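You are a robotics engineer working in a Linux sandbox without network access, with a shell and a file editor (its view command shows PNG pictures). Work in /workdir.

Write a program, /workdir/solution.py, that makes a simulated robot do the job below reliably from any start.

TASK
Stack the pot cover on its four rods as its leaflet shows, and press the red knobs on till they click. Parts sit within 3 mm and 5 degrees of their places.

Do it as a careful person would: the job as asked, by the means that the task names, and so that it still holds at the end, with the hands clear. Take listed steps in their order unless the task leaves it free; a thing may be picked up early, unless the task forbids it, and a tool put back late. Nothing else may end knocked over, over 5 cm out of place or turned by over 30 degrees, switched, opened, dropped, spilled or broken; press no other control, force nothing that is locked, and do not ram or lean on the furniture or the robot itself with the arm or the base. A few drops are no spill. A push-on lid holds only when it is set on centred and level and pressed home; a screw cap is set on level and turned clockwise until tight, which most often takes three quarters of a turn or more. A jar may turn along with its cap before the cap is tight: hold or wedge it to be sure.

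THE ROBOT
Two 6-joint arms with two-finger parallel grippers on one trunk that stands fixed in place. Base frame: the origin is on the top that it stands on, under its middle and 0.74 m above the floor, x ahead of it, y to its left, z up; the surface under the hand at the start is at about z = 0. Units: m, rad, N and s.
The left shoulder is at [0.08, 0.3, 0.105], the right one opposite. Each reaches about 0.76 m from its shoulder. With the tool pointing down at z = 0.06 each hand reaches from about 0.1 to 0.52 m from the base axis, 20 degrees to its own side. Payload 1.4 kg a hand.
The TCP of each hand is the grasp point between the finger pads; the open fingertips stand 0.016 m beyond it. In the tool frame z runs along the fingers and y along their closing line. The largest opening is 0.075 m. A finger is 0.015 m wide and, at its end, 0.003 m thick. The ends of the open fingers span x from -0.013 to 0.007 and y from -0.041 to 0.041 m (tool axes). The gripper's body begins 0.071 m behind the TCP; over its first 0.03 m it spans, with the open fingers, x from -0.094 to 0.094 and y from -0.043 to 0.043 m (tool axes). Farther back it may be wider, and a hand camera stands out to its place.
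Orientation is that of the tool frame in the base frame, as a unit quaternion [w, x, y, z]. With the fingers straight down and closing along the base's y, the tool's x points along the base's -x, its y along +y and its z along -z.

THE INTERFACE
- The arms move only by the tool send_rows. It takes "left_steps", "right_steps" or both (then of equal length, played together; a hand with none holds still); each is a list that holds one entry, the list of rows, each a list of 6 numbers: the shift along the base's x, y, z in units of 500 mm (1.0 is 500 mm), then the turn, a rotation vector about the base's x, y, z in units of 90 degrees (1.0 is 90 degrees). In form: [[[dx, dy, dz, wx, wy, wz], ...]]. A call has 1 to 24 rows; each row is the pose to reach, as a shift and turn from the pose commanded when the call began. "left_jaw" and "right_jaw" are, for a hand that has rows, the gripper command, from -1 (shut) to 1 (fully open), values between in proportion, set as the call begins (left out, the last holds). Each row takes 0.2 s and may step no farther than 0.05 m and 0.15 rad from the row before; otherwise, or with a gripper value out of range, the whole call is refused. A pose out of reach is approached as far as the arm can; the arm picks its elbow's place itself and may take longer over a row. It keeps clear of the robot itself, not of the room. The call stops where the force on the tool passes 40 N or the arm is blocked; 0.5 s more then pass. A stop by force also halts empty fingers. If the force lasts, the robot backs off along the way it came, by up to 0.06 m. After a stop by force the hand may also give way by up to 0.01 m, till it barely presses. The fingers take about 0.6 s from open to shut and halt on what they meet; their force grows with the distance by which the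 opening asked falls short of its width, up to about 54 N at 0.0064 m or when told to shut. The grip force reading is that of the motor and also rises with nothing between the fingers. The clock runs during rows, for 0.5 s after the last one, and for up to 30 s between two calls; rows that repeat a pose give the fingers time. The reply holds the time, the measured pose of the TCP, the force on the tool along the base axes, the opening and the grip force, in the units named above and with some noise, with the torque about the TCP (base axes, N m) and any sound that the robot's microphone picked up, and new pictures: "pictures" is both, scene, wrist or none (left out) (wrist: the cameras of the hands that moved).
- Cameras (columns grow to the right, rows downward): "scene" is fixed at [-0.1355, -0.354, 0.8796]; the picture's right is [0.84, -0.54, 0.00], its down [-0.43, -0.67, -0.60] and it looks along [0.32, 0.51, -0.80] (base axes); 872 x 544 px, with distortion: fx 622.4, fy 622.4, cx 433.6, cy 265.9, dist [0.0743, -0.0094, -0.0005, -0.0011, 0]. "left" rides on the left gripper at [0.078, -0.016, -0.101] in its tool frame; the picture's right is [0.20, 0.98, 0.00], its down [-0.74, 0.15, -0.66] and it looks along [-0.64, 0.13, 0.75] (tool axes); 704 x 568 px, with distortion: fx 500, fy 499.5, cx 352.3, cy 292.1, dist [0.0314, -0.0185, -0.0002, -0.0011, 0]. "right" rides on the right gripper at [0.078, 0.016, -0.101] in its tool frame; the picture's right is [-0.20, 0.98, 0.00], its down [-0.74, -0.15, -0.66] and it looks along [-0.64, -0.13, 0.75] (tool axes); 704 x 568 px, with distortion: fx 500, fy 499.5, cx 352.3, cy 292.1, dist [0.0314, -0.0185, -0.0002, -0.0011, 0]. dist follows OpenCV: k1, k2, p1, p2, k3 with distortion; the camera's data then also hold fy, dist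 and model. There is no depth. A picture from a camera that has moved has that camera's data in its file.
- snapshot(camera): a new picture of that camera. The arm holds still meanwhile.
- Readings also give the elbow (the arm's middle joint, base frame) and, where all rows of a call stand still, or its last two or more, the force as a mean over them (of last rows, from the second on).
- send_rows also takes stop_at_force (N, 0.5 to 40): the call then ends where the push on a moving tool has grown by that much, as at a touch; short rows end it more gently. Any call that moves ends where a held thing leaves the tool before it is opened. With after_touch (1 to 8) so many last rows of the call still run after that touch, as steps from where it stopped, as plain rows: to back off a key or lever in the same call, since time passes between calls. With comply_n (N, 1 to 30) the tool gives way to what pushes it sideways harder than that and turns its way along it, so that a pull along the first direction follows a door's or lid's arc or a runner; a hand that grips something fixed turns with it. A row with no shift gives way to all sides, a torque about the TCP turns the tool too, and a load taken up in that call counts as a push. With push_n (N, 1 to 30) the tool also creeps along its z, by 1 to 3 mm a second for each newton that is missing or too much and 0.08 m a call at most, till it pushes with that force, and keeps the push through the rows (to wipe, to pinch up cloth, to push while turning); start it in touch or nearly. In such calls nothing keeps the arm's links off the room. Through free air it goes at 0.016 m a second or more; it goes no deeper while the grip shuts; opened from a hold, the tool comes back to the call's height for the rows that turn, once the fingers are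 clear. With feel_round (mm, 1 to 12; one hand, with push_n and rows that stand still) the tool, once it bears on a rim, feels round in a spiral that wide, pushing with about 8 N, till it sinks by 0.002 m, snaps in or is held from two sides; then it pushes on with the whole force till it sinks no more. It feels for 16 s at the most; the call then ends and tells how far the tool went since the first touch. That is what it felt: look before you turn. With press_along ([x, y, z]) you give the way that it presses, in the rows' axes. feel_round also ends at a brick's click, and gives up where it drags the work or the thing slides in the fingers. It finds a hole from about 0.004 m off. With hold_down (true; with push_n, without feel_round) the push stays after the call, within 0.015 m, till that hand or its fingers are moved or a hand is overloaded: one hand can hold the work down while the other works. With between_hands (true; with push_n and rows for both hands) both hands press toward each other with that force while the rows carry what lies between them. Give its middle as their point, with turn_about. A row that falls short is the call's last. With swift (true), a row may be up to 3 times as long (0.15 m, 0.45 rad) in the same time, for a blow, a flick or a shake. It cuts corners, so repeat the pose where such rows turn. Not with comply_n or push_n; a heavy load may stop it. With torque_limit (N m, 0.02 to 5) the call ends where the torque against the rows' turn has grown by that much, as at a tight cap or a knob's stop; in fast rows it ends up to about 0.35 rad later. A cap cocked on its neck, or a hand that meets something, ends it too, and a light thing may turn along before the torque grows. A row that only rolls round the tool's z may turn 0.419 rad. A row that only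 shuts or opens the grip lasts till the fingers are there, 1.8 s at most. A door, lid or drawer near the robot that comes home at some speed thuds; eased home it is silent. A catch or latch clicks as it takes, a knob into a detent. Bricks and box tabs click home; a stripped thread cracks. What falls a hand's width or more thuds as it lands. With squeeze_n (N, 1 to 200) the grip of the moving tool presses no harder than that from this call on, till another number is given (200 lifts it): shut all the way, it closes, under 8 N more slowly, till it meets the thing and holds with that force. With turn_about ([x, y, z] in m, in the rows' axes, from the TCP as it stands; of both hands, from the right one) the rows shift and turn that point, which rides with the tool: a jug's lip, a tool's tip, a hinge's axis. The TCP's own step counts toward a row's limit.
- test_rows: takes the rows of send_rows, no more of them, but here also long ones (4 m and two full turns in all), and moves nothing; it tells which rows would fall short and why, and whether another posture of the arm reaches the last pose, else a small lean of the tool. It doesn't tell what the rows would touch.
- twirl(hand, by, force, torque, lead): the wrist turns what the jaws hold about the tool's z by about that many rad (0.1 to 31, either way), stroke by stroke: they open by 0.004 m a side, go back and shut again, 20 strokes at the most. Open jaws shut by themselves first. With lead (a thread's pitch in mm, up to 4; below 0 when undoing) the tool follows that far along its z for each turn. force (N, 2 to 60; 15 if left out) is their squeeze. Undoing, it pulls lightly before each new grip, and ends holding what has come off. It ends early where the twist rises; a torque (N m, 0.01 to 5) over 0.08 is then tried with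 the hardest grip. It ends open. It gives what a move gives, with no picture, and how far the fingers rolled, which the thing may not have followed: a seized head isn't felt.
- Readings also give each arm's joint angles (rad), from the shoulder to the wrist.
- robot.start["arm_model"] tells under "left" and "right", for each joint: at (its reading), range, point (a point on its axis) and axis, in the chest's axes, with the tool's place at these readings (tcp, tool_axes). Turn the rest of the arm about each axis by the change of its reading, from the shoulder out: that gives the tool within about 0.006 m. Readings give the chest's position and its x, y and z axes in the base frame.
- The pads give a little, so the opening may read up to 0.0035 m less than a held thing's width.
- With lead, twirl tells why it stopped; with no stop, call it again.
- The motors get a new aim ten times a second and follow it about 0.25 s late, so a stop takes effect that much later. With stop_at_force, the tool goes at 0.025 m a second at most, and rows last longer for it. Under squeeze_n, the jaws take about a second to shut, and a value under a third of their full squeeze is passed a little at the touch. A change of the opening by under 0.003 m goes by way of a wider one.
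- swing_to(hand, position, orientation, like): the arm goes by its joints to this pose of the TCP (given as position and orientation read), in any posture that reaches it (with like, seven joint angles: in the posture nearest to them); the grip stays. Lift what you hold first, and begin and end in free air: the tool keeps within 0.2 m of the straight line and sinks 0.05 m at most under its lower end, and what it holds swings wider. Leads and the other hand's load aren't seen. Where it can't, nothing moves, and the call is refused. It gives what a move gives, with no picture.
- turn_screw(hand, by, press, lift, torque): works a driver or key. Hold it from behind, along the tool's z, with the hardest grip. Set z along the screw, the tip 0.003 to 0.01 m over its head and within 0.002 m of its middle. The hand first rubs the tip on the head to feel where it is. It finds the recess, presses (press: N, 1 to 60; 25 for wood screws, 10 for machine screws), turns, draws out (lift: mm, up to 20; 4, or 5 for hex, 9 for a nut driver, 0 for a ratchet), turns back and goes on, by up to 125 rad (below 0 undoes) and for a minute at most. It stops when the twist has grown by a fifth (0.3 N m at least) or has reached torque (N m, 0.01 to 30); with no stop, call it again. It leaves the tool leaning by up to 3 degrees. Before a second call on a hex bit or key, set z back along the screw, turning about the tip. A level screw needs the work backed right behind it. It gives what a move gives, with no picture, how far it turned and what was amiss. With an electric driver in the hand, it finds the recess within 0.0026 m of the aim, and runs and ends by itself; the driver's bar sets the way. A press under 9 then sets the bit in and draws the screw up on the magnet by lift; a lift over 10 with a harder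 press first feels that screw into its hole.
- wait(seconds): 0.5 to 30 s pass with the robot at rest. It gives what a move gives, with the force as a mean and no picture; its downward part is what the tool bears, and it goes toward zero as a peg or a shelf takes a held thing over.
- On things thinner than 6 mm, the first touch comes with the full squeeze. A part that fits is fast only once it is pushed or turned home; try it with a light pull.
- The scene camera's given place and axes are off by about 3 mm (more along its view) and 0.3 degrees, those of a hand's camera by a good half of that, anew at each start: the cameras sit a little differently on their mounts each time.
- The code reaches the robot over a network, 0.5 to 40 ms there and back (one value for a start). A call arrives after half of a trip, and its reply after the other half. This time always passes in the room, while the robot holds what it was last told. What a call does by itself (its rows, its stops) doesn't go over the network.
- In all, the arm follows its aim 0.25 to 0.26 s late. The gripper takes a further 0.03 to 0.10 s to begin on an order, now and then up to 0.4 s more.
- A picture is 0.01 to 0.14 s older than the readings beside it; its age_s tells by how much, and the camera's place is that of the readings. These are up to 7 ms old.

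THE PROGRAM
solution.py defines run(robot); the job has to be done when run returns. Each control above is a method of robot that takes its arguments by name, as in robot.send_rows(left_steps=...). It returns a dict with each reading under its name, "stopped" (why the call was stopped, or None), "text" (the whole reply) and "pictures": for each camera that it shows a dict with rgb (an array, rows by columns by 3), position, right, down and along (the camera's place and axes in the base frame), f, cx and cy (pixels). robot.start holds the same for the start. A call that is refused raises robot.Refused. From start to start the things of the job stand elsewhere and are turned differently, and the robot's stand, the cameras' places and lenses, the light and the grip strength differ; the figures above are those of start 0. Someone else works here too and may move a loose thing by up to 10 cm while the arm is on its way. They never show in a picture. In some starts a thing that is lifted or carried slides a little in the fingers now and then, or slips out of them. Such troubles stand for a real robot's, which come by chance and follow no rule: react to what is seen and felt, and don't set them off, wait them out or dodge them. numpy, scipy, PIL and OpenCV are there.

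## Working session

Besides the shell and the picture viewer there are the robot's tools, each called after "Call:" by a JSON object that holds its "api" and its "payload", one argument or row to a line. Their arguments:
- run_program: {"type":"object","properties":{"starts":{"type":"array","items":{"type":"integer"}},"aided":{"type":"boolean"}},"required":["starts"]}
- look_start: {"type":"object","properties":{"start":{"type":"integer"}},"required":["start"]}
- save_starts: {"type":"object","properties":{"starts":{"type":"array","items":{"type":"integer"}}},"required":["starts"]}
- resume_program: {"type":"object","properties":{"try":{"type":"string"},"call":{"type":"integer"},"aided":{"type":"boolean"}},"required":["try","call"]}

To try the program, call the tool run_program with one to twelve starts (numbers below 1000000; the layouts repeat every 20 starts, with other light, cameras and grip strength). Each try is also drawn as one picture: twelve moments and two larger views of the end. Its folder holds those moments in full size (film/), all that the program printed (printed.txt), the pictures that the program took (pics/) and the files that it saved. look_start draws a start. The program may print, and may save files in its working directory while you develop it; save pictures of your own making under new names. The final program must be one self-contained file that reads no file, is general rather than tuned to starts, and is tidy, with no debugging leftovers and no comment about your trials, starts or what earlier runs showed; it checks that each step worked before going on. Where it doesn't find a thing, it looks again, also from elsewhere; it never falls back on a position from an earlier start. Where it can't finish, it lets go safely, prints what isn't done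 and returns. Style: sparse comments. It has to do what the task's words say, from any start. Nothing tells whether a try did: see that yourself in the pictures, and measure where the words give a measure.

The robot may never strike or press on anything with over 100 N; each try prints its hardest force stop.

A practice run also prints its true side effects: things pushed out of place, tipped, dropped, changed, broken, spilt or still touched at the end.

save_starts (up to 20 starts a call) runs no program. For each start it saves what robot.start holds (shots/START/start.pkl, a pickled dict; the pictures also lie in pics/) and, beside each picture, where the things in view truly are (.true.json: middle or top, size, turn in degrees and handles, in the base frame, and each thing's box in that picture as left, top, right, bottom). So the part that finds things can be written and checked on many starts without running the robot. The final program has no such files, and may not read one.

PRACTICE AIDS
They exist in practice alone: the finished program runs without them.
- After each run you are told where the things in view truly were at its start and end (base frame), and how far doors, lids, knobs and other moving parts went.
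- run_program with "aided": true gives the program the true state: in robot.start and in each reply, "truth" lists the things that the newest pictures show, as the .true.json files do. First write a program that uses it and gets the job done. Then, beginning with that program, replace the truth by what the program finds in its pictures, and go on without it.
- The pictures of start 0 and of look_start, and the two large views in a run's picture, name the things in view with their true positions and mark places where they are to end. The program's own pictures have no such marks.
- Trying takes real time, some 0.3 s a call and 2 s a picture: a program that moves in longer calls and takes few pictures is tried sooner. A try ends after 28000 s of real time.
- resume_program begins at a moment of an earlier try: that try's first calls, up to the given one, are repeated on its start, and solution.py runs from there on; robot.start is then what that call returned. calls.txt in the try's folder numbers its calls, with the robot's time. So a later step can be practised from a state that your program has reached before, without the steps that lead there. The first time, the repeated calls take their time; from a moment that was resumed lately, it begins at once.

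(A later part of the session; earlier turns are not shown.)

Call:
{"api": "run_program", "payload": {
  "starts": [73,75,78,80,81,82,84,88],
  "aided": true
}}

```text
start 73: the program ran to its end; ended at 602 s after 301 calls; force stops 0; side effects: none; picture: runs/020_start73/film.png
truly, at the start (base frame, m): yellow slat middle [0.395, 0.075, 0.027], turned 0.0 degrees; yellow slat middle [0.209, -0.303, 0.027], turned -2.0 degrees; blue slat middle [0.179, 0.158, 0.015], turned -88.0 degrees; blue slat middle [0.296, -0.473, 0.027], turned -157.0 degrees; white slat middle [0.395, 0.01, 0.027], turned 0.0 degrees; white slat middle [0.485, -0.457, 0.027], turned 160.0 degrees; post knob middle [0.161, 0.012, 0.014], turned 43.0 degrees; post knob middle [0.462, -0.078, 0.026], turned 12.0 degrees; post knob middle [0.439, -0.13, 0.026], turned -103.0 degrees; post knob middle [0.168, -0.193, 0.014], turned 129.0 degrees; slat board middle [0.36, -0.15, 0.01], turned -90.0 degrees; pot cover floor middle [0.315, -0.15, 0.071], turned -90.0 degrees; pot cover leaflet middle [0.647, -0.098, 0.133], turned -92.0 degrees
truly, at the end (base frame, m): yellow slat middle [0.251, -0.15, 0.043], turned 90.0 degrees; yellow slat middle [0.378, -0.15, 0.043], turned 90.0 degrees; blue slat middle [0.316, -0.087, 0.073], turned 180.0 degrees; blue slat middle [0.314, -0.214, 0.073], turned -180.0 degrees; white slat middle [0.379, -0.15, 0.103], turned 90.0 degrees; white slat middle [0.25, -0.15, 0.103], turned -90.0 degrees; post knob middle [0.251, -0.086, 0.132], turned 68.0 degrees; post knob middle [0.379, -0.086, 0.132], turned -7.0 degrees; post knob middle [0.251, -0.214, 0.132], turned -79.0 degrees; post knob middle [0.379, -0.214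, 0.132], turned 42.0 degrees; pot cover floor middle [0.315, -0.15, 0.071], turned -90.0 degrees; slat board middle [0.36, -0.15, 0.01], turned -90.0 degrees
Trouble: the yellow slat has left the fingers.
Trouble: the yellow slat has left the fingers.
Trouble: the yellow slat has left the fingers.
Trouble: the knob is not where it was seen.
The pot cover is stacked.
real 1139 waiting 838 sim 602 calls 301 views 88

start 75: the program ran to its end; ended at 670 s after 326 calls; force stops 0; side effects: none; picture: runs/020_start75/film.png
truly, at the start (base frame, m): yellow slat middle [0.174, 0.458, 0.023], turned -122.0 degrees; yellow slat middle [0.434, -0.224, 0.027], turned -115.0 degrees; blue slat middle [0.353, 0.497, 0.027], turned 25.0 degrees; white slat middle [0.337, -0.012, 0.027], turned -7.0 degrees; white slat middle [0.434, -0.102, 0.027], turned -175.0 degrees; post knob middle [0.414, 0.313, 0.026], turned -101.0 degrees; post knob middle [0.332, 0.329, 0.026], turned 116.0 degrees; post knob middle [0.161, -0.089, 0.014], turned 176.0 degrees; post knob middle [0.448, 0.041, 0.026], turned 74.0 degrees; slat board middle [0.36, 0.15, 0.01], turned -90.0 degrees; pot cover floor middle [0.315, 0.15, 0.071], turned -90.0 degrees; pot cover leaflet middle [0.631, 0.184, 0.133], turned -90.0 degrees
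truly, at the end (base frame, m): yellow slat middle [0.378, 0.15, 0.043], turned 90.0 degrees; yellow slat middle [0.25, 0.149, 0.043], turned -90.0 degrees; blue slat middle [0.314, 0.087, 0.073], turned 0.0 degrees; blue slat middle [0.315, 0.214, 0.073], turned 0.0 degrees; white slat middle [0.25, 0.15, 0.103], turned -90.0 degrees; white slat middle [0.378, 0.15, 0.103], turned 90.0 degrees; post knob middle [0.379, 0.086, 0.132], turned 175.0 degrees; post knob middle [0.251, 0.086, 0.132], turned 14.0 degrees; post knob middle [0.379, 0.214, 0.132], turned -128.0 degrees; post knob middle [0.251, 0.214, 0.132], turned 59.0 degrees; pot cover floor middle [0.315, 0.15, 0.071], turned -90.0 degrees; slat board middle [0.36, 0.15, 0.01], turned -90.0 degrees
Trouble: the yellow slat has left the fingers.
Trouble: the yellow slat has left the fingers.
Trouble: the blue slat has left the fingers.
Trouble: the blue slat is not where it was seen.
The pot cover is stacked.
real 1337 waiting 965 sim 670 calls 326 views 91

start 78: the program ran to its end; ended at 603 s after 293 calls; force stops 0; side effects: none; picture: runs/020_start78/film.png
truly, at the start (base frame, m): yellow slat middle [0.395, 0.175, 0.027], turned 0.0 degrees; yellow slat middle [0.166, -0.128, 0.022], turned -120.0 degrees; blue slat middle [0.302, 0.286, 0.027], turned -155.0 degrees; blue slat middle [0.468, -0.275, 0.027], turned -100.0 degrees; white slat middle [0.484, 0.041, 0.027], turned 96.0 degrees; white slat middle [0.311, -0.424, 0.027], turned -164.0 degrees; post knob middle [0.163, 0.155, 0.014], turned 100.0 degrees; post knob middle [0.416, 0.249, 0.026], turned -4.0 degrees; post knob middle [0.165, 0.113, 0.013], turned -30.0 degrees; post knob middle [0.285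, -0.354, 0.026], turned 87.0 degrees; slat board middle [0.36, -0.05, 0.01], turned -90.0 degrees; pot cover floor middle [0.315, -0.05, 0.071], turned -90.0 degrees; pot cover leaflet middle [0.638, -0.038, 0.133], turned -92.0 degrees
truly, at the end (base frame, m): yellow slat middle [0.379, -0.049, 0.043], turned -90.0 degrees; yellow slat middle [0.252, -0.051, 0.043], turned -90.0 degrees; blue slat middle [0.315, 0.013, 0.073], turned -180.0 degrees; blue slat middle [0.316, -0.114, 0.073], turned 180.0 degrees; white slat middle [0.38, -0.05, 0.103], turned 90.0 degrees; white slat middle [0.252, -0.05, 0.103], turned -90.0 degrees; post knob middle [0.252, -0.115, 0.132], turned 148.0 degrees; post knob middle [0.379, 0.014, 0.132], turned -62.0 degrees; post knob middle [0.38, -0.114, 0.132], turned 154.0 degrees
Trouble: the blue slat has left the fingers.
Trouble: the blue slat has left the fingers.
Trouble: the blue slat is not where it was seen.
The pot cover is stacked.
real 1173 waiting 854 sim 603 calls 293 views 85

start 80: the program ran to its end; ended at 639 s after 326 calls; force stops 0; side effects: none; picture: runs/020_start80/film.png
truly, at the start (base frame, m): yellow slat middle [0.337, 0.317, 0.027], turned -137.0 degrees; yellow slat middle [0.434, -0.162, 0.027], turned -10.0 degrees; blue slat middle [0.44, 0.449, 0.027], turned -175.0 degrees; blue slat middle [0.156, -0.073, 0.023], turned -162.0 degrees; white slat middle [0.142, 0.444, 0.014], turned -75.0 degrees; white slat middle [0.228, -0.197, 0.027], turned 179.0 degrees; post knob middle [0.343, 0.528, 0.026], turned 127.0 degrees; post knob middle [0.204, 0.092, 0.026], turned 9.0 degrees; post knob middle [0.133, 0.003, 0.012], turned 141.0 degrees; post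 knob middle [0.445, -0.09, 0.026], turned -92.0 degrees; slat board middle [0.36, 0.15, 0.01], turned -90.0 degrees; pot cover floor middle [0.315, 0.15, 0.071], turned -90.0 degrees; pot cover leaflet middle [0.632, 0.117, 0.133], turned -90.0 degrees
truly, at the end (base frame, m): yellow slat middle [0.38, 0.151, 0.043], turned 90.0 degrees; yellow slat middle [0.252, 0.149, 0.043], turned 89.0 degrees; blue slat middle [0.315, 0.086, 0.073], turned -180.0 degrees; blue slat middle [0.315, 0.214, 0.073], turned 0.0 degrees; white slat middle [0.379, 0.15, 0.103], turned 90.0 degrees; white slat middle [0.252, 0.149, 0.103], turned 90.0 degrees; post knob middle [0.252, 0.086, 0.132], turned -5.0 degrees; post knob middle [0.379, 0.214, 0.132], turned -95.0 degrees; post knob middle [0.38, 0.086, 0.132], turned -11.0 degrees; post knob middle [0.251, 0.214, 0.132], turned -101.0 degrees; pot cover floor middle [0.315, 0.15, 0.071], turned -90.0 degrees; slat board middle [0.36, 0.15, 0.01], turned -90.0 degrees
Trouble: the yellow slat has shifted too far in the fingers.
Trouble: the blue slat has left the fingers.
Trouble: the white slat has left the fingers.
Trouble: the place for the knob does not suit any more.
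The pot cover is stacked.
real 1266 waiting 969 sim 639 calls 326 views 92

start 81: the program ran to its end; ended at 606 s after 222 calls; force stops 0; side effects: none; picture: runs/020_start81/film.png
truly, at the start (base frame, m): yellow slat middle [0.181, 0.12, 0.015], turned -91.0 degrees; yellow slat middle [0.413, -0.538, 0.026], turned 86.0 degrees; blue slat middle [0.432, 0.234, 0.027], turned 90.0 degrees; blue slat middle [0.395, -0.31, 0.027], turned 0.0 degrees; white slat middle [0.269, 0.034, 0.027], turned 85.0 degrees; white slat middle [0.395, -0.375, 0.027], turned 0.0 degrees; post knob middle [0.449, 0.076, 0.026], turned 81.0 degrees; post knob middle [0.207, -0.166, 0.026], turned -95.0 degrees; post knob middle [0.207, -0.32, 0.026], turned 104.0 degrees; post knob middle [0.258, -0.364, 0.026], turned 97.0 degrees; slat board middle [0.36, -0.15, 0.01], turned -90.0 degrees; pot cover floor middle [0.315, -0.15, 0.071], turned -90.0 degrees; pot cover leaflet middle [0.643, -0.091, 0.133], turned -93.0 degrees
truly, at the end (base frame, m): yellow slat middle [0.378, -0.151, 0.043], turned -90.0 degrees; yellow slat middle [0.25, -0.151, 0.043], turned -90.0 degrees; blue slat middle [0.296, 0.013, 0.026], turned -84.0 degrees; blue slat middle [0.315, -0.215, 0.073], turned 0.0 degrees; white slat middle [0.261, 0.033, 0.027], turned 94.0 degrees; white slat middle [0.395, -0.375, 0.027], turned 0.0 degrees; post knob middle [0.449, 0.076, 0.026], turned 82.0 degrees; post knob middle [0.207, -0.166, 0.026], turned -95.0 degrees; post knob middle [0.207, -0.32, 0.026], turned 104.0 degrees; post knob middle [0.258, -0.364, 0.026], turned 97.0 degrees; pot cover floor middle [0.315, -0.15, 0.071], turned -90.0 degrees; slat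 board middle [0.36, -0.15, 0.01], turned -90.0 degrees
Trouble: the blue slat has left the fingers.
Trouble: the blue slat has left the fingers.
Trouble: the blue slat has left the fingers.
Trouble: the blue slat is not where it was seen.
Trouble: the blue slat is not where it was seen.
Trouble: the blue slat is no longer where it was seen.
Trouble: the fingers met something on their way to the blue slat.
Trouble: the blue slat is not where it was seen.
Trouble: the blue slat is not where it was seen.
Trouble: no blue slat was found.
Trouble: no way was found to bring a blue slat to its place.
Trouble: no way was found to bring a blue slat to its place.
Trouble: no way was found to bring a blue slat to its place.
Trouble: no way was found to bring a blue slat to its place.
Trouble: no way was found to bring a blue slat to its place.
Trouble: no way was found to bring a blue slat to its place.
Trouble: no way was found to bring a blue slat to its place.
Trouble: no way was found to bring a blue slat to its place.
Trouble: no way was found to bring a blue slat to its place.
Trouble: no way was found to bring a blue slat to its place.
Not done: still to be put on: blue slat, white slat, white slat, knob, knob, knob, knob.
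real 1129 waiting 726 sim 606 calls 222 views 67

start 82: the program ran to its end; ended at 549 s after 269 calls; force stops 0; side effects: none; picture: runs/020_start82/film.png
truly, at the start (base frame, m): yellow slat middle [0.477, 0.127, 0.027], turned 89.0 degrees; yellow slat middle [0.395, -0.14, 0.027], turned 0.0 degrees; blue slat middle [0.179, 0.18, 0.015], turned -93.0 degrees; white slat middle [0.395, 0.31, 0.027], turned 0.0 degrees; white slat middle [0.395, -0.075, 0.027], turned 0.0 degrees; post knob middle [0.426, 0.146, 0.026], turned -53.0 degrees; post knob middle [0.156, 0.347, 0.014], turned -112.0 degrees; post knob middle [0.241, -0.201, 0.026], turned 105.0 degrees; post knob middle [0.393, -0.22, 0.026], turned 89.0 degrees; slat board middle [0.36, 0.15, 0.01], turned -90.0 degrees; pot cover floor middle [0.315, 0.15, 0.071], turned -90.0 degrees; pot cover leaflet middle [0.65, 0.085, 0.133], turned -90.0 degrees
truly, at the end (base frame, m): yellow slat middle [0.25, 0.151, 0.043], turned 90.0 degrees; yellow slat middle [0.378, 0.15, 0.043], turned -90.0 degrees; blue slat middle [0.315, 0.215, 0.073], turned 0.0 degrees; blue slat middle [0.314, 0.087, 0.073], turned 0.0 degrees; white slat middle [0.251, 0.15, 0.103], turned -90.0 degrees; white slat middle [0.378, 0.15, 0.103], turned -90.0 degrees; post knob middle [0.379, 0.215, 0.132], turned -1.0 degrees; post knob middle [0.251, 0.215, 0.132], turned -79.0 degrees; post knob middle [0.251, 0.087, 0.132], turned 77.0 degrees; post knob middle [0.379, 0.087, 0.132], turned 149.0 degrees; pot cover floor middle [0.315, 0.151, 0.071], turned -90.0 degrees; slat board middle [0.36, 0.15, 0.01], turned -90.0 degrees
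Trouble: the yellow slat has left the fingers.
Trouble: the blue slat has left the fingers.
Trouble: the blue slat has left the fingers.
The pot cover is stacked.
real 1097 waiting 791 sim 549 calls 269 views 81

start 84: the program ran to its end; ended at 725 s after 354 calls; force stops 0; side effects: none; picture: runs/020_start84/film.png
truly, at the start (base frame, m): yellow slat middle [0.395, 0.175, 0.027], turned 0.0 degrees; yellow slat middle [0.417, -0.442, 0.024], turned 170.0 degrees; blue slat middle [0.401, 0.087, 0.027], turned 21.0 degrees; blue slat middle [0.241, -0.352, 0.027], turned -8.0 degrees; white slat middle [0.401, 0.326, 0.027], turned -146.0 degrees; white slat middle [0.317, -0.202, 0.027], turned 5.0 degrees; post knob middle [0.165, 0.116, 0.014], turned -67.0 degrees; post knob middle [0.183, -0.203, 0.014], turned -47.0 degrees; post knob middle [0.461, -0.138, 0.026], turned 179.0 degrees; slat board middle [0.36, -0.05, 0.01], turned -90.0 degrees; pot cover floor middle [0.315, -0.05, 0.071], turned -90.0 degrees; pot cover leaflet middle [0.638, -0.07, 0.133], turned -89.0 degrees
truly, at the end (base frame, m): yellow slat middle [0.379, -0.05, 0.043], turned -90.0 degrees; yellow slat middle [0.252, -0.05, 0.043], turned -90.0 degrees; blue slat middle [0.316, 0.013, 0.073], turned 0.0 degrees; blue slat middle [0.315, -0.115, 0.073], turned 0.0 degrees; white slat middle [0.252, -0.049, 0.103], turned 90.0 degrees; white slat middle [0.379, -0.05, 0.103], turned 90.0 degrees; post knob middle [0.379, 0.014, 0.132], turned -39.0 degrees; post knob middle [0.379, -0.114, 0.132], turned 36.0 degrees; post knob middle [0.251, -0.114, 0.132], turned -167.0 degrees; pot cover floor middle [0.315, -0.05, 0.071], turned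 -90.0 degrees
Trouble: the yellow slat has left the fingers.
Trouble: the yellow slat has left the fingers.
Trouble: the white slat has left the fingers.
Trouble: the white slat has left the fingers.
Trouble: the white slat has left the fingers.
Trouble: the right arm stopped in row 2 (right hand): the held thing left the tool; the commanded pose is now the measured one.
Trouble: the knob is no longer where it was seen.
Trouble: the right arm stopped in row 24 (left hand): the arm was blocked (arm near the other arm); the commanded pose is now the measured one.
The pot cover is stacked.
real 1380 waiting 1041 sim 725 calls 354 views 99

start 88: the program ran to its end; ended at 532 s after 269 calls; force stops 0; side effects: none; picture: runs/020_start88/film.png
truly, at the start (base frame, m): yellow slat middle [0.201, 0.069, 0.027], turned -84.0 degrees; yellow slat middle [0.449, -0.493, 0.027], turned 138.0 degrees; blue slat middle [0.455, 0.197, 0.027], turned -44.0 degrees; blue slat middle [0.395, -0.31, 0.027], turned 0.0 degrees; white slat middle [0.456, -0.1, 0.027], turned -107.0 degrees; white slat middle [0.395, -0.375, 0.027], turned 0.0 degrees; post knob middle [0.303, 0.091, 0.026], turned 10.0 degrees; post knob middle [0.402, -0.261, 0.026], turned -157.0 degrees; post knob middle [0.201, -0.338, 0.026], turned -133.0 degrees; post knob middle [0.252, -0.347, 0.026], turned 104.0 degrees; slat board middle [0.36, -0.15, 0.01], turned -90.0 degrees; pot cover floor middle [0.315, -0.15, 0.071], turned -90.0 degrees; pot cover leaflet middle [0.636, -0.123, 0.133], turned -89.0 degrees
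truly, at the end (base frame, m): yellow slat middle [0.379, -0.15, 0.043], turned -90.0 degrees; yellow slat middle [0.25, -0.149, 0.043], turned -90.0 degrees; blue slat middle [0.315, -0.085, 0.073], turned 0.0 degrees; blue slat middle [0.314, -0.214, 0.073], turned 0.0 degrees; white slat middle [0.379, -0.15, 0.103], turned -90.0 degrees; white slat middle [0.251, -0.15, 0.103], turned 90.0 degrees; post knob middle [0.25, -0.214, 0.132], turned -14.0 degrees; post knob middle [0.378, -0.086, 0.132], turned -148.0 degrees; post knob middle [0.378, -0.214, 0.132], turned -179.0 degrees; post knob middle [0.25, -0.086, 0.132], turned -141.0 degrees; pot cover floor middle [0.314, -0.15, 0.071], turned -90.0 degrees; slat board middle [0.36, -0.15, 0.01], turned -90.0 degrees
Trouble: the yellow slat has left the fingers.
Trouble: the yellow slat has left the fingers.
Trouble: the blue slat has left the fingers.
Trouble: the white slat is not where it was seen.
The pot cover is stacked.
real 1054 waiting 762 sim 532 calls 269 views 82
```

```bash
cd /workdir; grep -v "    found\|settle\|at grasp\|gripped" runs/020_start84/trace.txt | cut -c1-170 | grep -B14 -A8 "near the other" | head -50; grep -v "    found\|settle\|at grasp\|gripped\|look \|in hand" runs/020_start81/trace.txt | cut -c1-130 | tail -75 | head -48
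```

```text
[301 t=622]   look 84 right True 0.78 [-0.1 -0.1  0.1 -0.5 -0.5 -0.4]
[302 t=624]    sound: heard snap
[302 t=624]   ease [ 0.4  0.5 -0.7 -6.7  1.4 -0.1] [3.2 2.9 5.8]
[305 t=626]   look 85 right True 0.77 [ 0.  -0.3  0.2  0.3 -1.  -1.5]
[305 t=626]   on rods 0.8778 1.0 1.0 [ 0.1  0.1  1.5  5.7  0.1 -0.1]
[305 t=626] plan ('right', 'red [160.  301.8  13.2] yaw 64 tilt 95 m 0.74 s 0.73', 'relay', 'lean', -50, array([ 1.1,  0. , 18.4]), 9.8, array([ 340. , -210. ,   27.6]))
[307 t=631]   look 86 right False nan [0. 0. 0. 0. 0. 0.]
[307 t=631] plan ('right', 'red [161.5 304.9  13. ] yaw 67 tilt 94 m 0.78 s 1.86', 'relay', 'lean', -50, array([ 1.1,  0. , 18.4]), 9.6, array([ 340. , -210. ,   27.6]))
[309 t=634]   look 87 right False nan [0. 0. 0. 0. 0. 0.]
[309 t=634]   pre-grasp 0.3978 1.0 [-2.5 -1.  -2.1 -0.9  0.4  1.1]
[309 t=634] TROUBLE the knob is no longer where it was seen
[309 t=634] plan ('left', 'red [161.5 304.9  13. ] yaw 67 tilt 94 m 0.78 s 1.86', 'relay', 'lean', 70, array([-5.8,  0. , 19.6]), 10.6, array([340. , 120. ,  29.1]))
[313 t=647]   look 88 left False nan [0. 0. 0. 0. 0. 0.]
[313 t=647] plan ('right', 'red [157.5 301.4  13.2] yaw 67 tilt 94 m 0.61 s 1.73', 'relay', 'lean', -50, array([ 1.1,  0. , 18.4]), 13.8, array([ 340. , -210. ,   27.6]))
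[315 t=659]    stopped: stopped in row 24 (left hand): the arm was blocked (arm near the other arm); the commanded pose is now the measured one
[315 t=659]   short [ 27.6  -7.7  12.4   8.6 -33.5 -46.6]
[315 t=659]   short [ 27.6  -7.7  12.4   8.6 -33.5 -46.6]
[316 t=660] TROUBLE the right arm stopped in row 24 (left hand): the arm was blocked (arm near the other arm); the commanded pose is now the measured one
[316 t=660] plan ('right', 'red [157.5 301.4  13.2] yaw 67 tilt 94 m 0.61 s 0.50', 'relay', 'lean', -50, array([ 1.1,  0. , 18.4]), 13.8, array([ 340. , -210. ,   27.6]))
[317 t=662]    NOTE: right hand out of reach, approached as far as the arm can: row 3 (row 3: the arm would meet the other arm; short by 0.004 m and 0.0 rad)
[317 t=662]   short [  3.3  -2.1   3.3   4.1 -10.4  -2.2]
[318 t=663]    NOTE: right hand out of reach, approached as far as the arm can: row 1 (row 1: the arm would meet the other arm; short by 0.004 m and 0.017 rad)
[319 t=663]   look 89 right False nan [0. 0. 0. 0. 0. 0.]
[319 t=663] plan ('left', 'red [160.4 305.5  13.1] yaw 67 tilt 94 m 0.76 s 1.86', 'relay', 'lean', 70, array([-5.8,  0. , 19.6]), 10.8, array([340. , 120. ,  29.1]))
[322 t=675]   look 90 left False nan [0. 0. 0. 0. 0. 0.]
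[322 t=675] plan ('left', 'red [157.6 301.4  12.8] yaw 69 tilt 93 m 0.64 s 1.67', 'relay', 'lean', 70, array([-5.8,  0. , 19.6]), 10.5, array([340. , 120. ,  29.1]))
[105 t=257] plan ('left', 'blue [431.5 229.9  29.3] yaw 90 tilt 6 m 0.71 s 1.20', 'seat', 'lean', 31, array([-4.,  0.,  5.]), 1.6,
[108 t=264] plan ('left', 'blue [430.6 228.8  27.2] yaw 89 tilt 9 m 0.75 s 1.77', 'seat', 'lean', 24, array([-4.,  0.,  5.]), 1.0,
[110 t=272]   pre-grasp 0.6214 0.4286 [-0.3  0.3  0.5  8.3  4.5  4.4]
[112 t=275]   ease [-1.8 -0.7  0.5  2.1  2.5 -1.3] [0.4 0.3 1.6]
[115 t=281] INJECTED DROP blue [323.7 -64.7 197.2] yaw -6 tilt 7 m 0.00 s 0.00
[118 t=284] TROUBLE the blue slat has left the fingers
[120 t=287] plan ('left', 'blue [355.4   6.7  25.9] yaw 41 tilt 90 m 0.71 s 0.54', 'relay', 'lean', 24, array([-0.3,  0. , 13.2]),
[122 t=297] plan ('left', 'blue [355.2   6.5  26. ] yaw 42 tilt 90 m 0.62 s 1.81', 'relay', 'lean', 0, array([-4.,  0., 14.]), 2.3
[124 t=304]   pre-grasp 0.8133 0.6935 [ 0.  -0.   0.6 -6.5 -0.2 -2. ]
[126 t=307]   ease [-0.8 -0.4 -0.4 -0.4 -2.1  3. ] [ 0.6 -0.5  1.8]
[132 t=321]    stopped: stopped in row 3 (left hand): the force on the tool changed by as much as was asked; the commanded pose no
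[132 t=321]   ease [-6.6 -0.7 -1.1 22.5 15.9  6.6] [-5.2  0.8  0.6]
[133 t=322]    stopped: stopped in row 1 (left hand): the force on the tool changed by as much as was asked; the commanded pose no
[133 t=322]   ease [-6.3 -0.4 -1.2 23.6 13.2  9.5] [ 0.  -0.2  1.3]
[135 t=324] plan ('right', 'blue [130. 150.  15.] yaw -60 tilt 0 m 0.62 s 0.40', 'seat', 'lean', 19, array([-4.,  0.,  5.]), 0.6, 
[138 t=335] plan ('right', 'blue [153.5 157.1  20.5] yaw -65 tilt 0 m 0.84 s 1.77', 'seat', 'lean', 24, array([-4.,  0.,  5.]), -0
[140 t=341]   pre-grasp 0.4869 0.4345 [ 1.9 -6.8 -0.3 -3.9 -5.2  2.3]
[143 t=345]   ease [-1.2  0.7 -1.3 -0.3 -4.2  2.9] [ 0.6 -0.2  1.9]
[146 t=350] INJECTED DROP blue [259.7  13.2 192.4] yaw 54 tilt 0 m 0.00 s 0.00
[147 t=351]    sound: heard thud
[148 t=353] TROUBLE the blue slat has left the fingers
[150 t=356] plan ('right', 'blue [289.    5.9  27.2] yaw 54 tilt 0 m 0.68 s 0.50', 'relay', 'lean', 24, array([-36.9,   0. ,  29.5
[152 t=365]   forget blue [289.    5.9  27.2] yaw 54 tilt 0 m 0.68 s 0.50
[152 t=365] TROUBLE the blue slat is not where it was seen
[154 t=374] plan ('right', 'blue [288.9   5.9  27.2] yaw 54 tilt 0 m 0.68 s 0.50', 'relay', 'lean', 24, array([-36.9,   0. ,  29.5
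[156 t=385]   forget blue [288.9   5.9  27.2] yaw 54 tilt 0 m 0.68 s 0.50
[156 t=385] TROUBLE the blue slat is not where it was seen
[156 t=385] plan ('right', 'blue [268.1  30.3  26.9] yaw 85 tilt 0 m 0.70 s 1.77', 'seat', 'lean', 0, array([-4.,  0.,  5.]), 1.8,
[158 t=394] plan ('right', 'blue [268.1  30.4  27.2] yaw 85 tilt 0 m 0.65 s 1.59', 'seat', 'lean', 0, array([-4.,  0.,  5.]), 1.8,
[159 t=401]   short [ -4.7  -5.1   3.9 -16.6  18.8  -2.2]
[161 t=403]   pre-grasp 0.1424 0.4834 [ 0.1  0.4  0.1  3.1 -0.7 -3.7]
[161 t=403] TROUBLE the blue slat is no longer where it was seen
[161 t=403] plan ('left', 'blue [268.1  30.4  27.2] yaw 85 tilt 0 m 0.65 s 1.59', 'seat', 'lean', 31, array([-4.,  0.,  5.]), 1.8,
[162 t=409]   short [  4.5   5.2  -2.4 -27.1  -1.4  -3.1]
[165 t=414] plan ('left', 'blue [278.7  30.9  27. ] yaw 89 tilt 0 m 0.60 s 1.86', 'seat', 'lean', 31, array([-12.2,   0. ,  20.4])
[167 t=422]   pre-grasp 0.2217 0.2961 [-0.4 -0.3  0.3  3.6 -0.7  1.4]
[172 t=426]    stopped: stopped in row 3 (left hand): the force on the tool changed by as much as was asked; the commanded pose no
[172 t=426]   ease [  1.6   0.1 -21.5   7.6 -16.   -2.8] [-1.9  2.  -0.2]
[173 t=427]    stopped: stopped in row 2 (left hand): the force on the tool changed by as much as was asked; the commanded pose no
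[173 t=427]   ease [  1.8  -0.2 -22.2   4.2 -18.4  -2. ] [-1.5  1.7  0.5]
[173 t=427] TROUBLE the fingers met something on their way to the blue slat
[174 t=428] plan ('left', 'blue [278.7  30.9  27. ] yaw 89 tilt 0 m 0.60 s 1.86', 'seat', 'lean', 24, array([-14. ,   0. ,  19.3])
[176 t=431]   forget blue [278.7  30.9  27. ] yaw 89 tilt 0 m 0.60 s 0.50
[176 t=431] TROUBLE the blue slat is not where it was seen
[178 t=439] search left 61.2 of 542.6
[180 t=446] rescue blue [293.    6.7  36.8] yaw 92 tilt 67 m 0.57 s 1.23 None
[180 t=446] plan None
[182 t=452]   forget blue [293.    6.7  36.8] yaw 92 tilt 67 m 0.57 s 0.50
```

```bash
cd /workdir; python3 - <<'EOF'
import cv2,numpy as np
ims=[cv2.imread(f'runs/020_start{s}/film.png')[600:,:640] for s in (78,84,81)]
cv2.imwrite('/tmp/m.png',np.hstack(ims))
EOF
```

```text
(no output)
```

View /tmp/m.png

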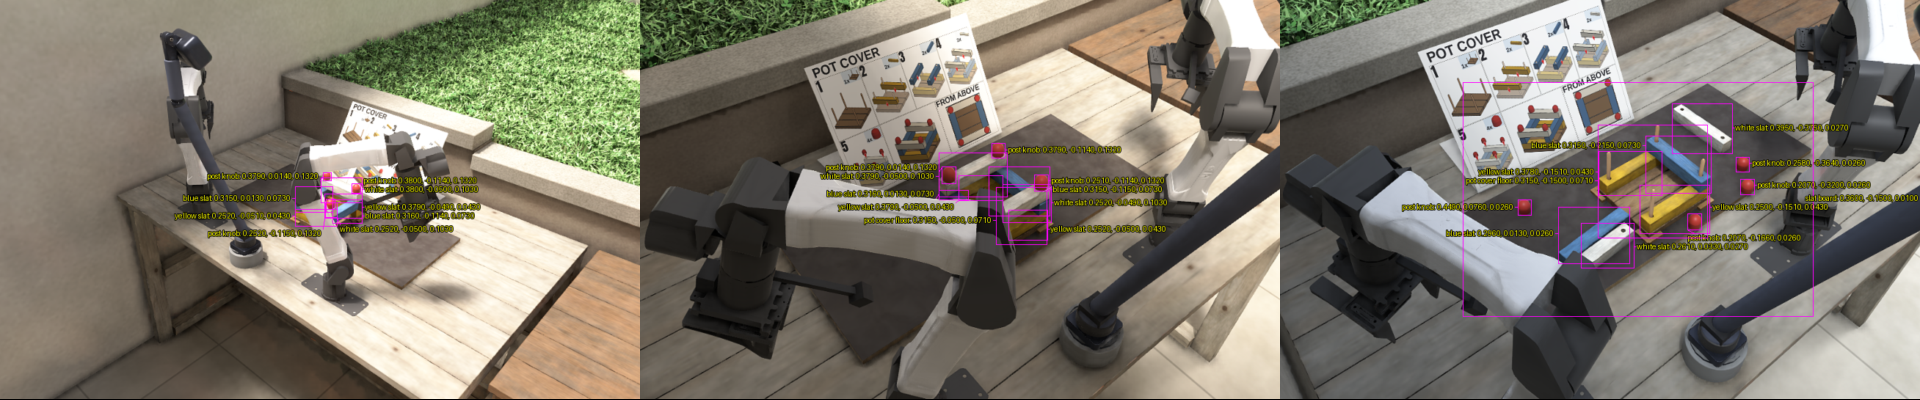

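```bash
cd /workdir && ls && wc -l src/* && head -c 1500 solution.py
```

```text
dev
pics
runs
shots
solution.py
src
start0
    37 src/00_head.py
    98 src/10_geom.py
   144 src/20_kin.py
   197 src/30_view.py
   125 src/40_floor.py
   451 src/45_parts.py
   138 src/50_world.py
   365 src/60_arm.py
   321 src/70_plan.py
   239 src/75_survey.py
   304 src/80_task.py
  2419 total
"""Stacks the pot cover: yellow, blue and white slats over the four rods, then the red knobs.

The arms' readings are off by degrees, so each arm is calibrated against the cover's floor
with its own camera. Parts are located by fitting their edges, on the table and in the hand.
Poses are 4 x 4 matrices; units are m, rad and N.
"""
import dataclasses
import functools
import itertools

import cv2
import numpy as np
from scipy import ndimage
from scipy.linalg import block_diag
from scipy.spatial.transform import Rotation

LAYERS = ('yellow', 'blue', 'white', 'red')
SLAT_HALF = np.array([0.080, 0.014, 0.015])
CHAMFER = 0.001
HOLE_RADIUS = 0.0046
ROD_SPAN = 0.064
ROD_RADIUS = 0.004
ROD_TIP_RADIUS = 0.002
ROD_TOP = 0.131
FLOOR_HALF = 0.080
FLOOR_TOP = 0.0278
GROOVE = 0.0268
BRACKET = (0.0563, 0.0906, 0.020)
BOARD_MIDDLE = np.array([0.045, 0.0])
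BOARD_HALF = np.array([0.16, 0.38])
BOARD_TOP = 0.012
TABLE_HALF = 0.67
TABLE_END = 0.44
BOARD_TINT = np.array([1.06, 1.0, 0.98])
CORNERS = np.array([[1, 1], [1, -1], [-1, -1], [-1, 1]])
X, Y, Z = np.eye(3)
DEG = np.pi / 180


# ---------------------------------------------------------------- geometry

def unit(v):
    v = np.asarray(v, float)
    return v / np.maximum(np.linalg.norm(v, axis=-1, keepdims=True), 1e-12)


def shift(v):
    v = np.asarray(v, float)
    T = np.tile(np.eye(4), v.shape[:-1] + (1, 1))
    T[..., :3, 3] = v
    return T


def turn(w):
    w = np.asarray(w, float)
    T = np.tile(np.eye(4), w.shape[:-1] + (1, 1))
   
```

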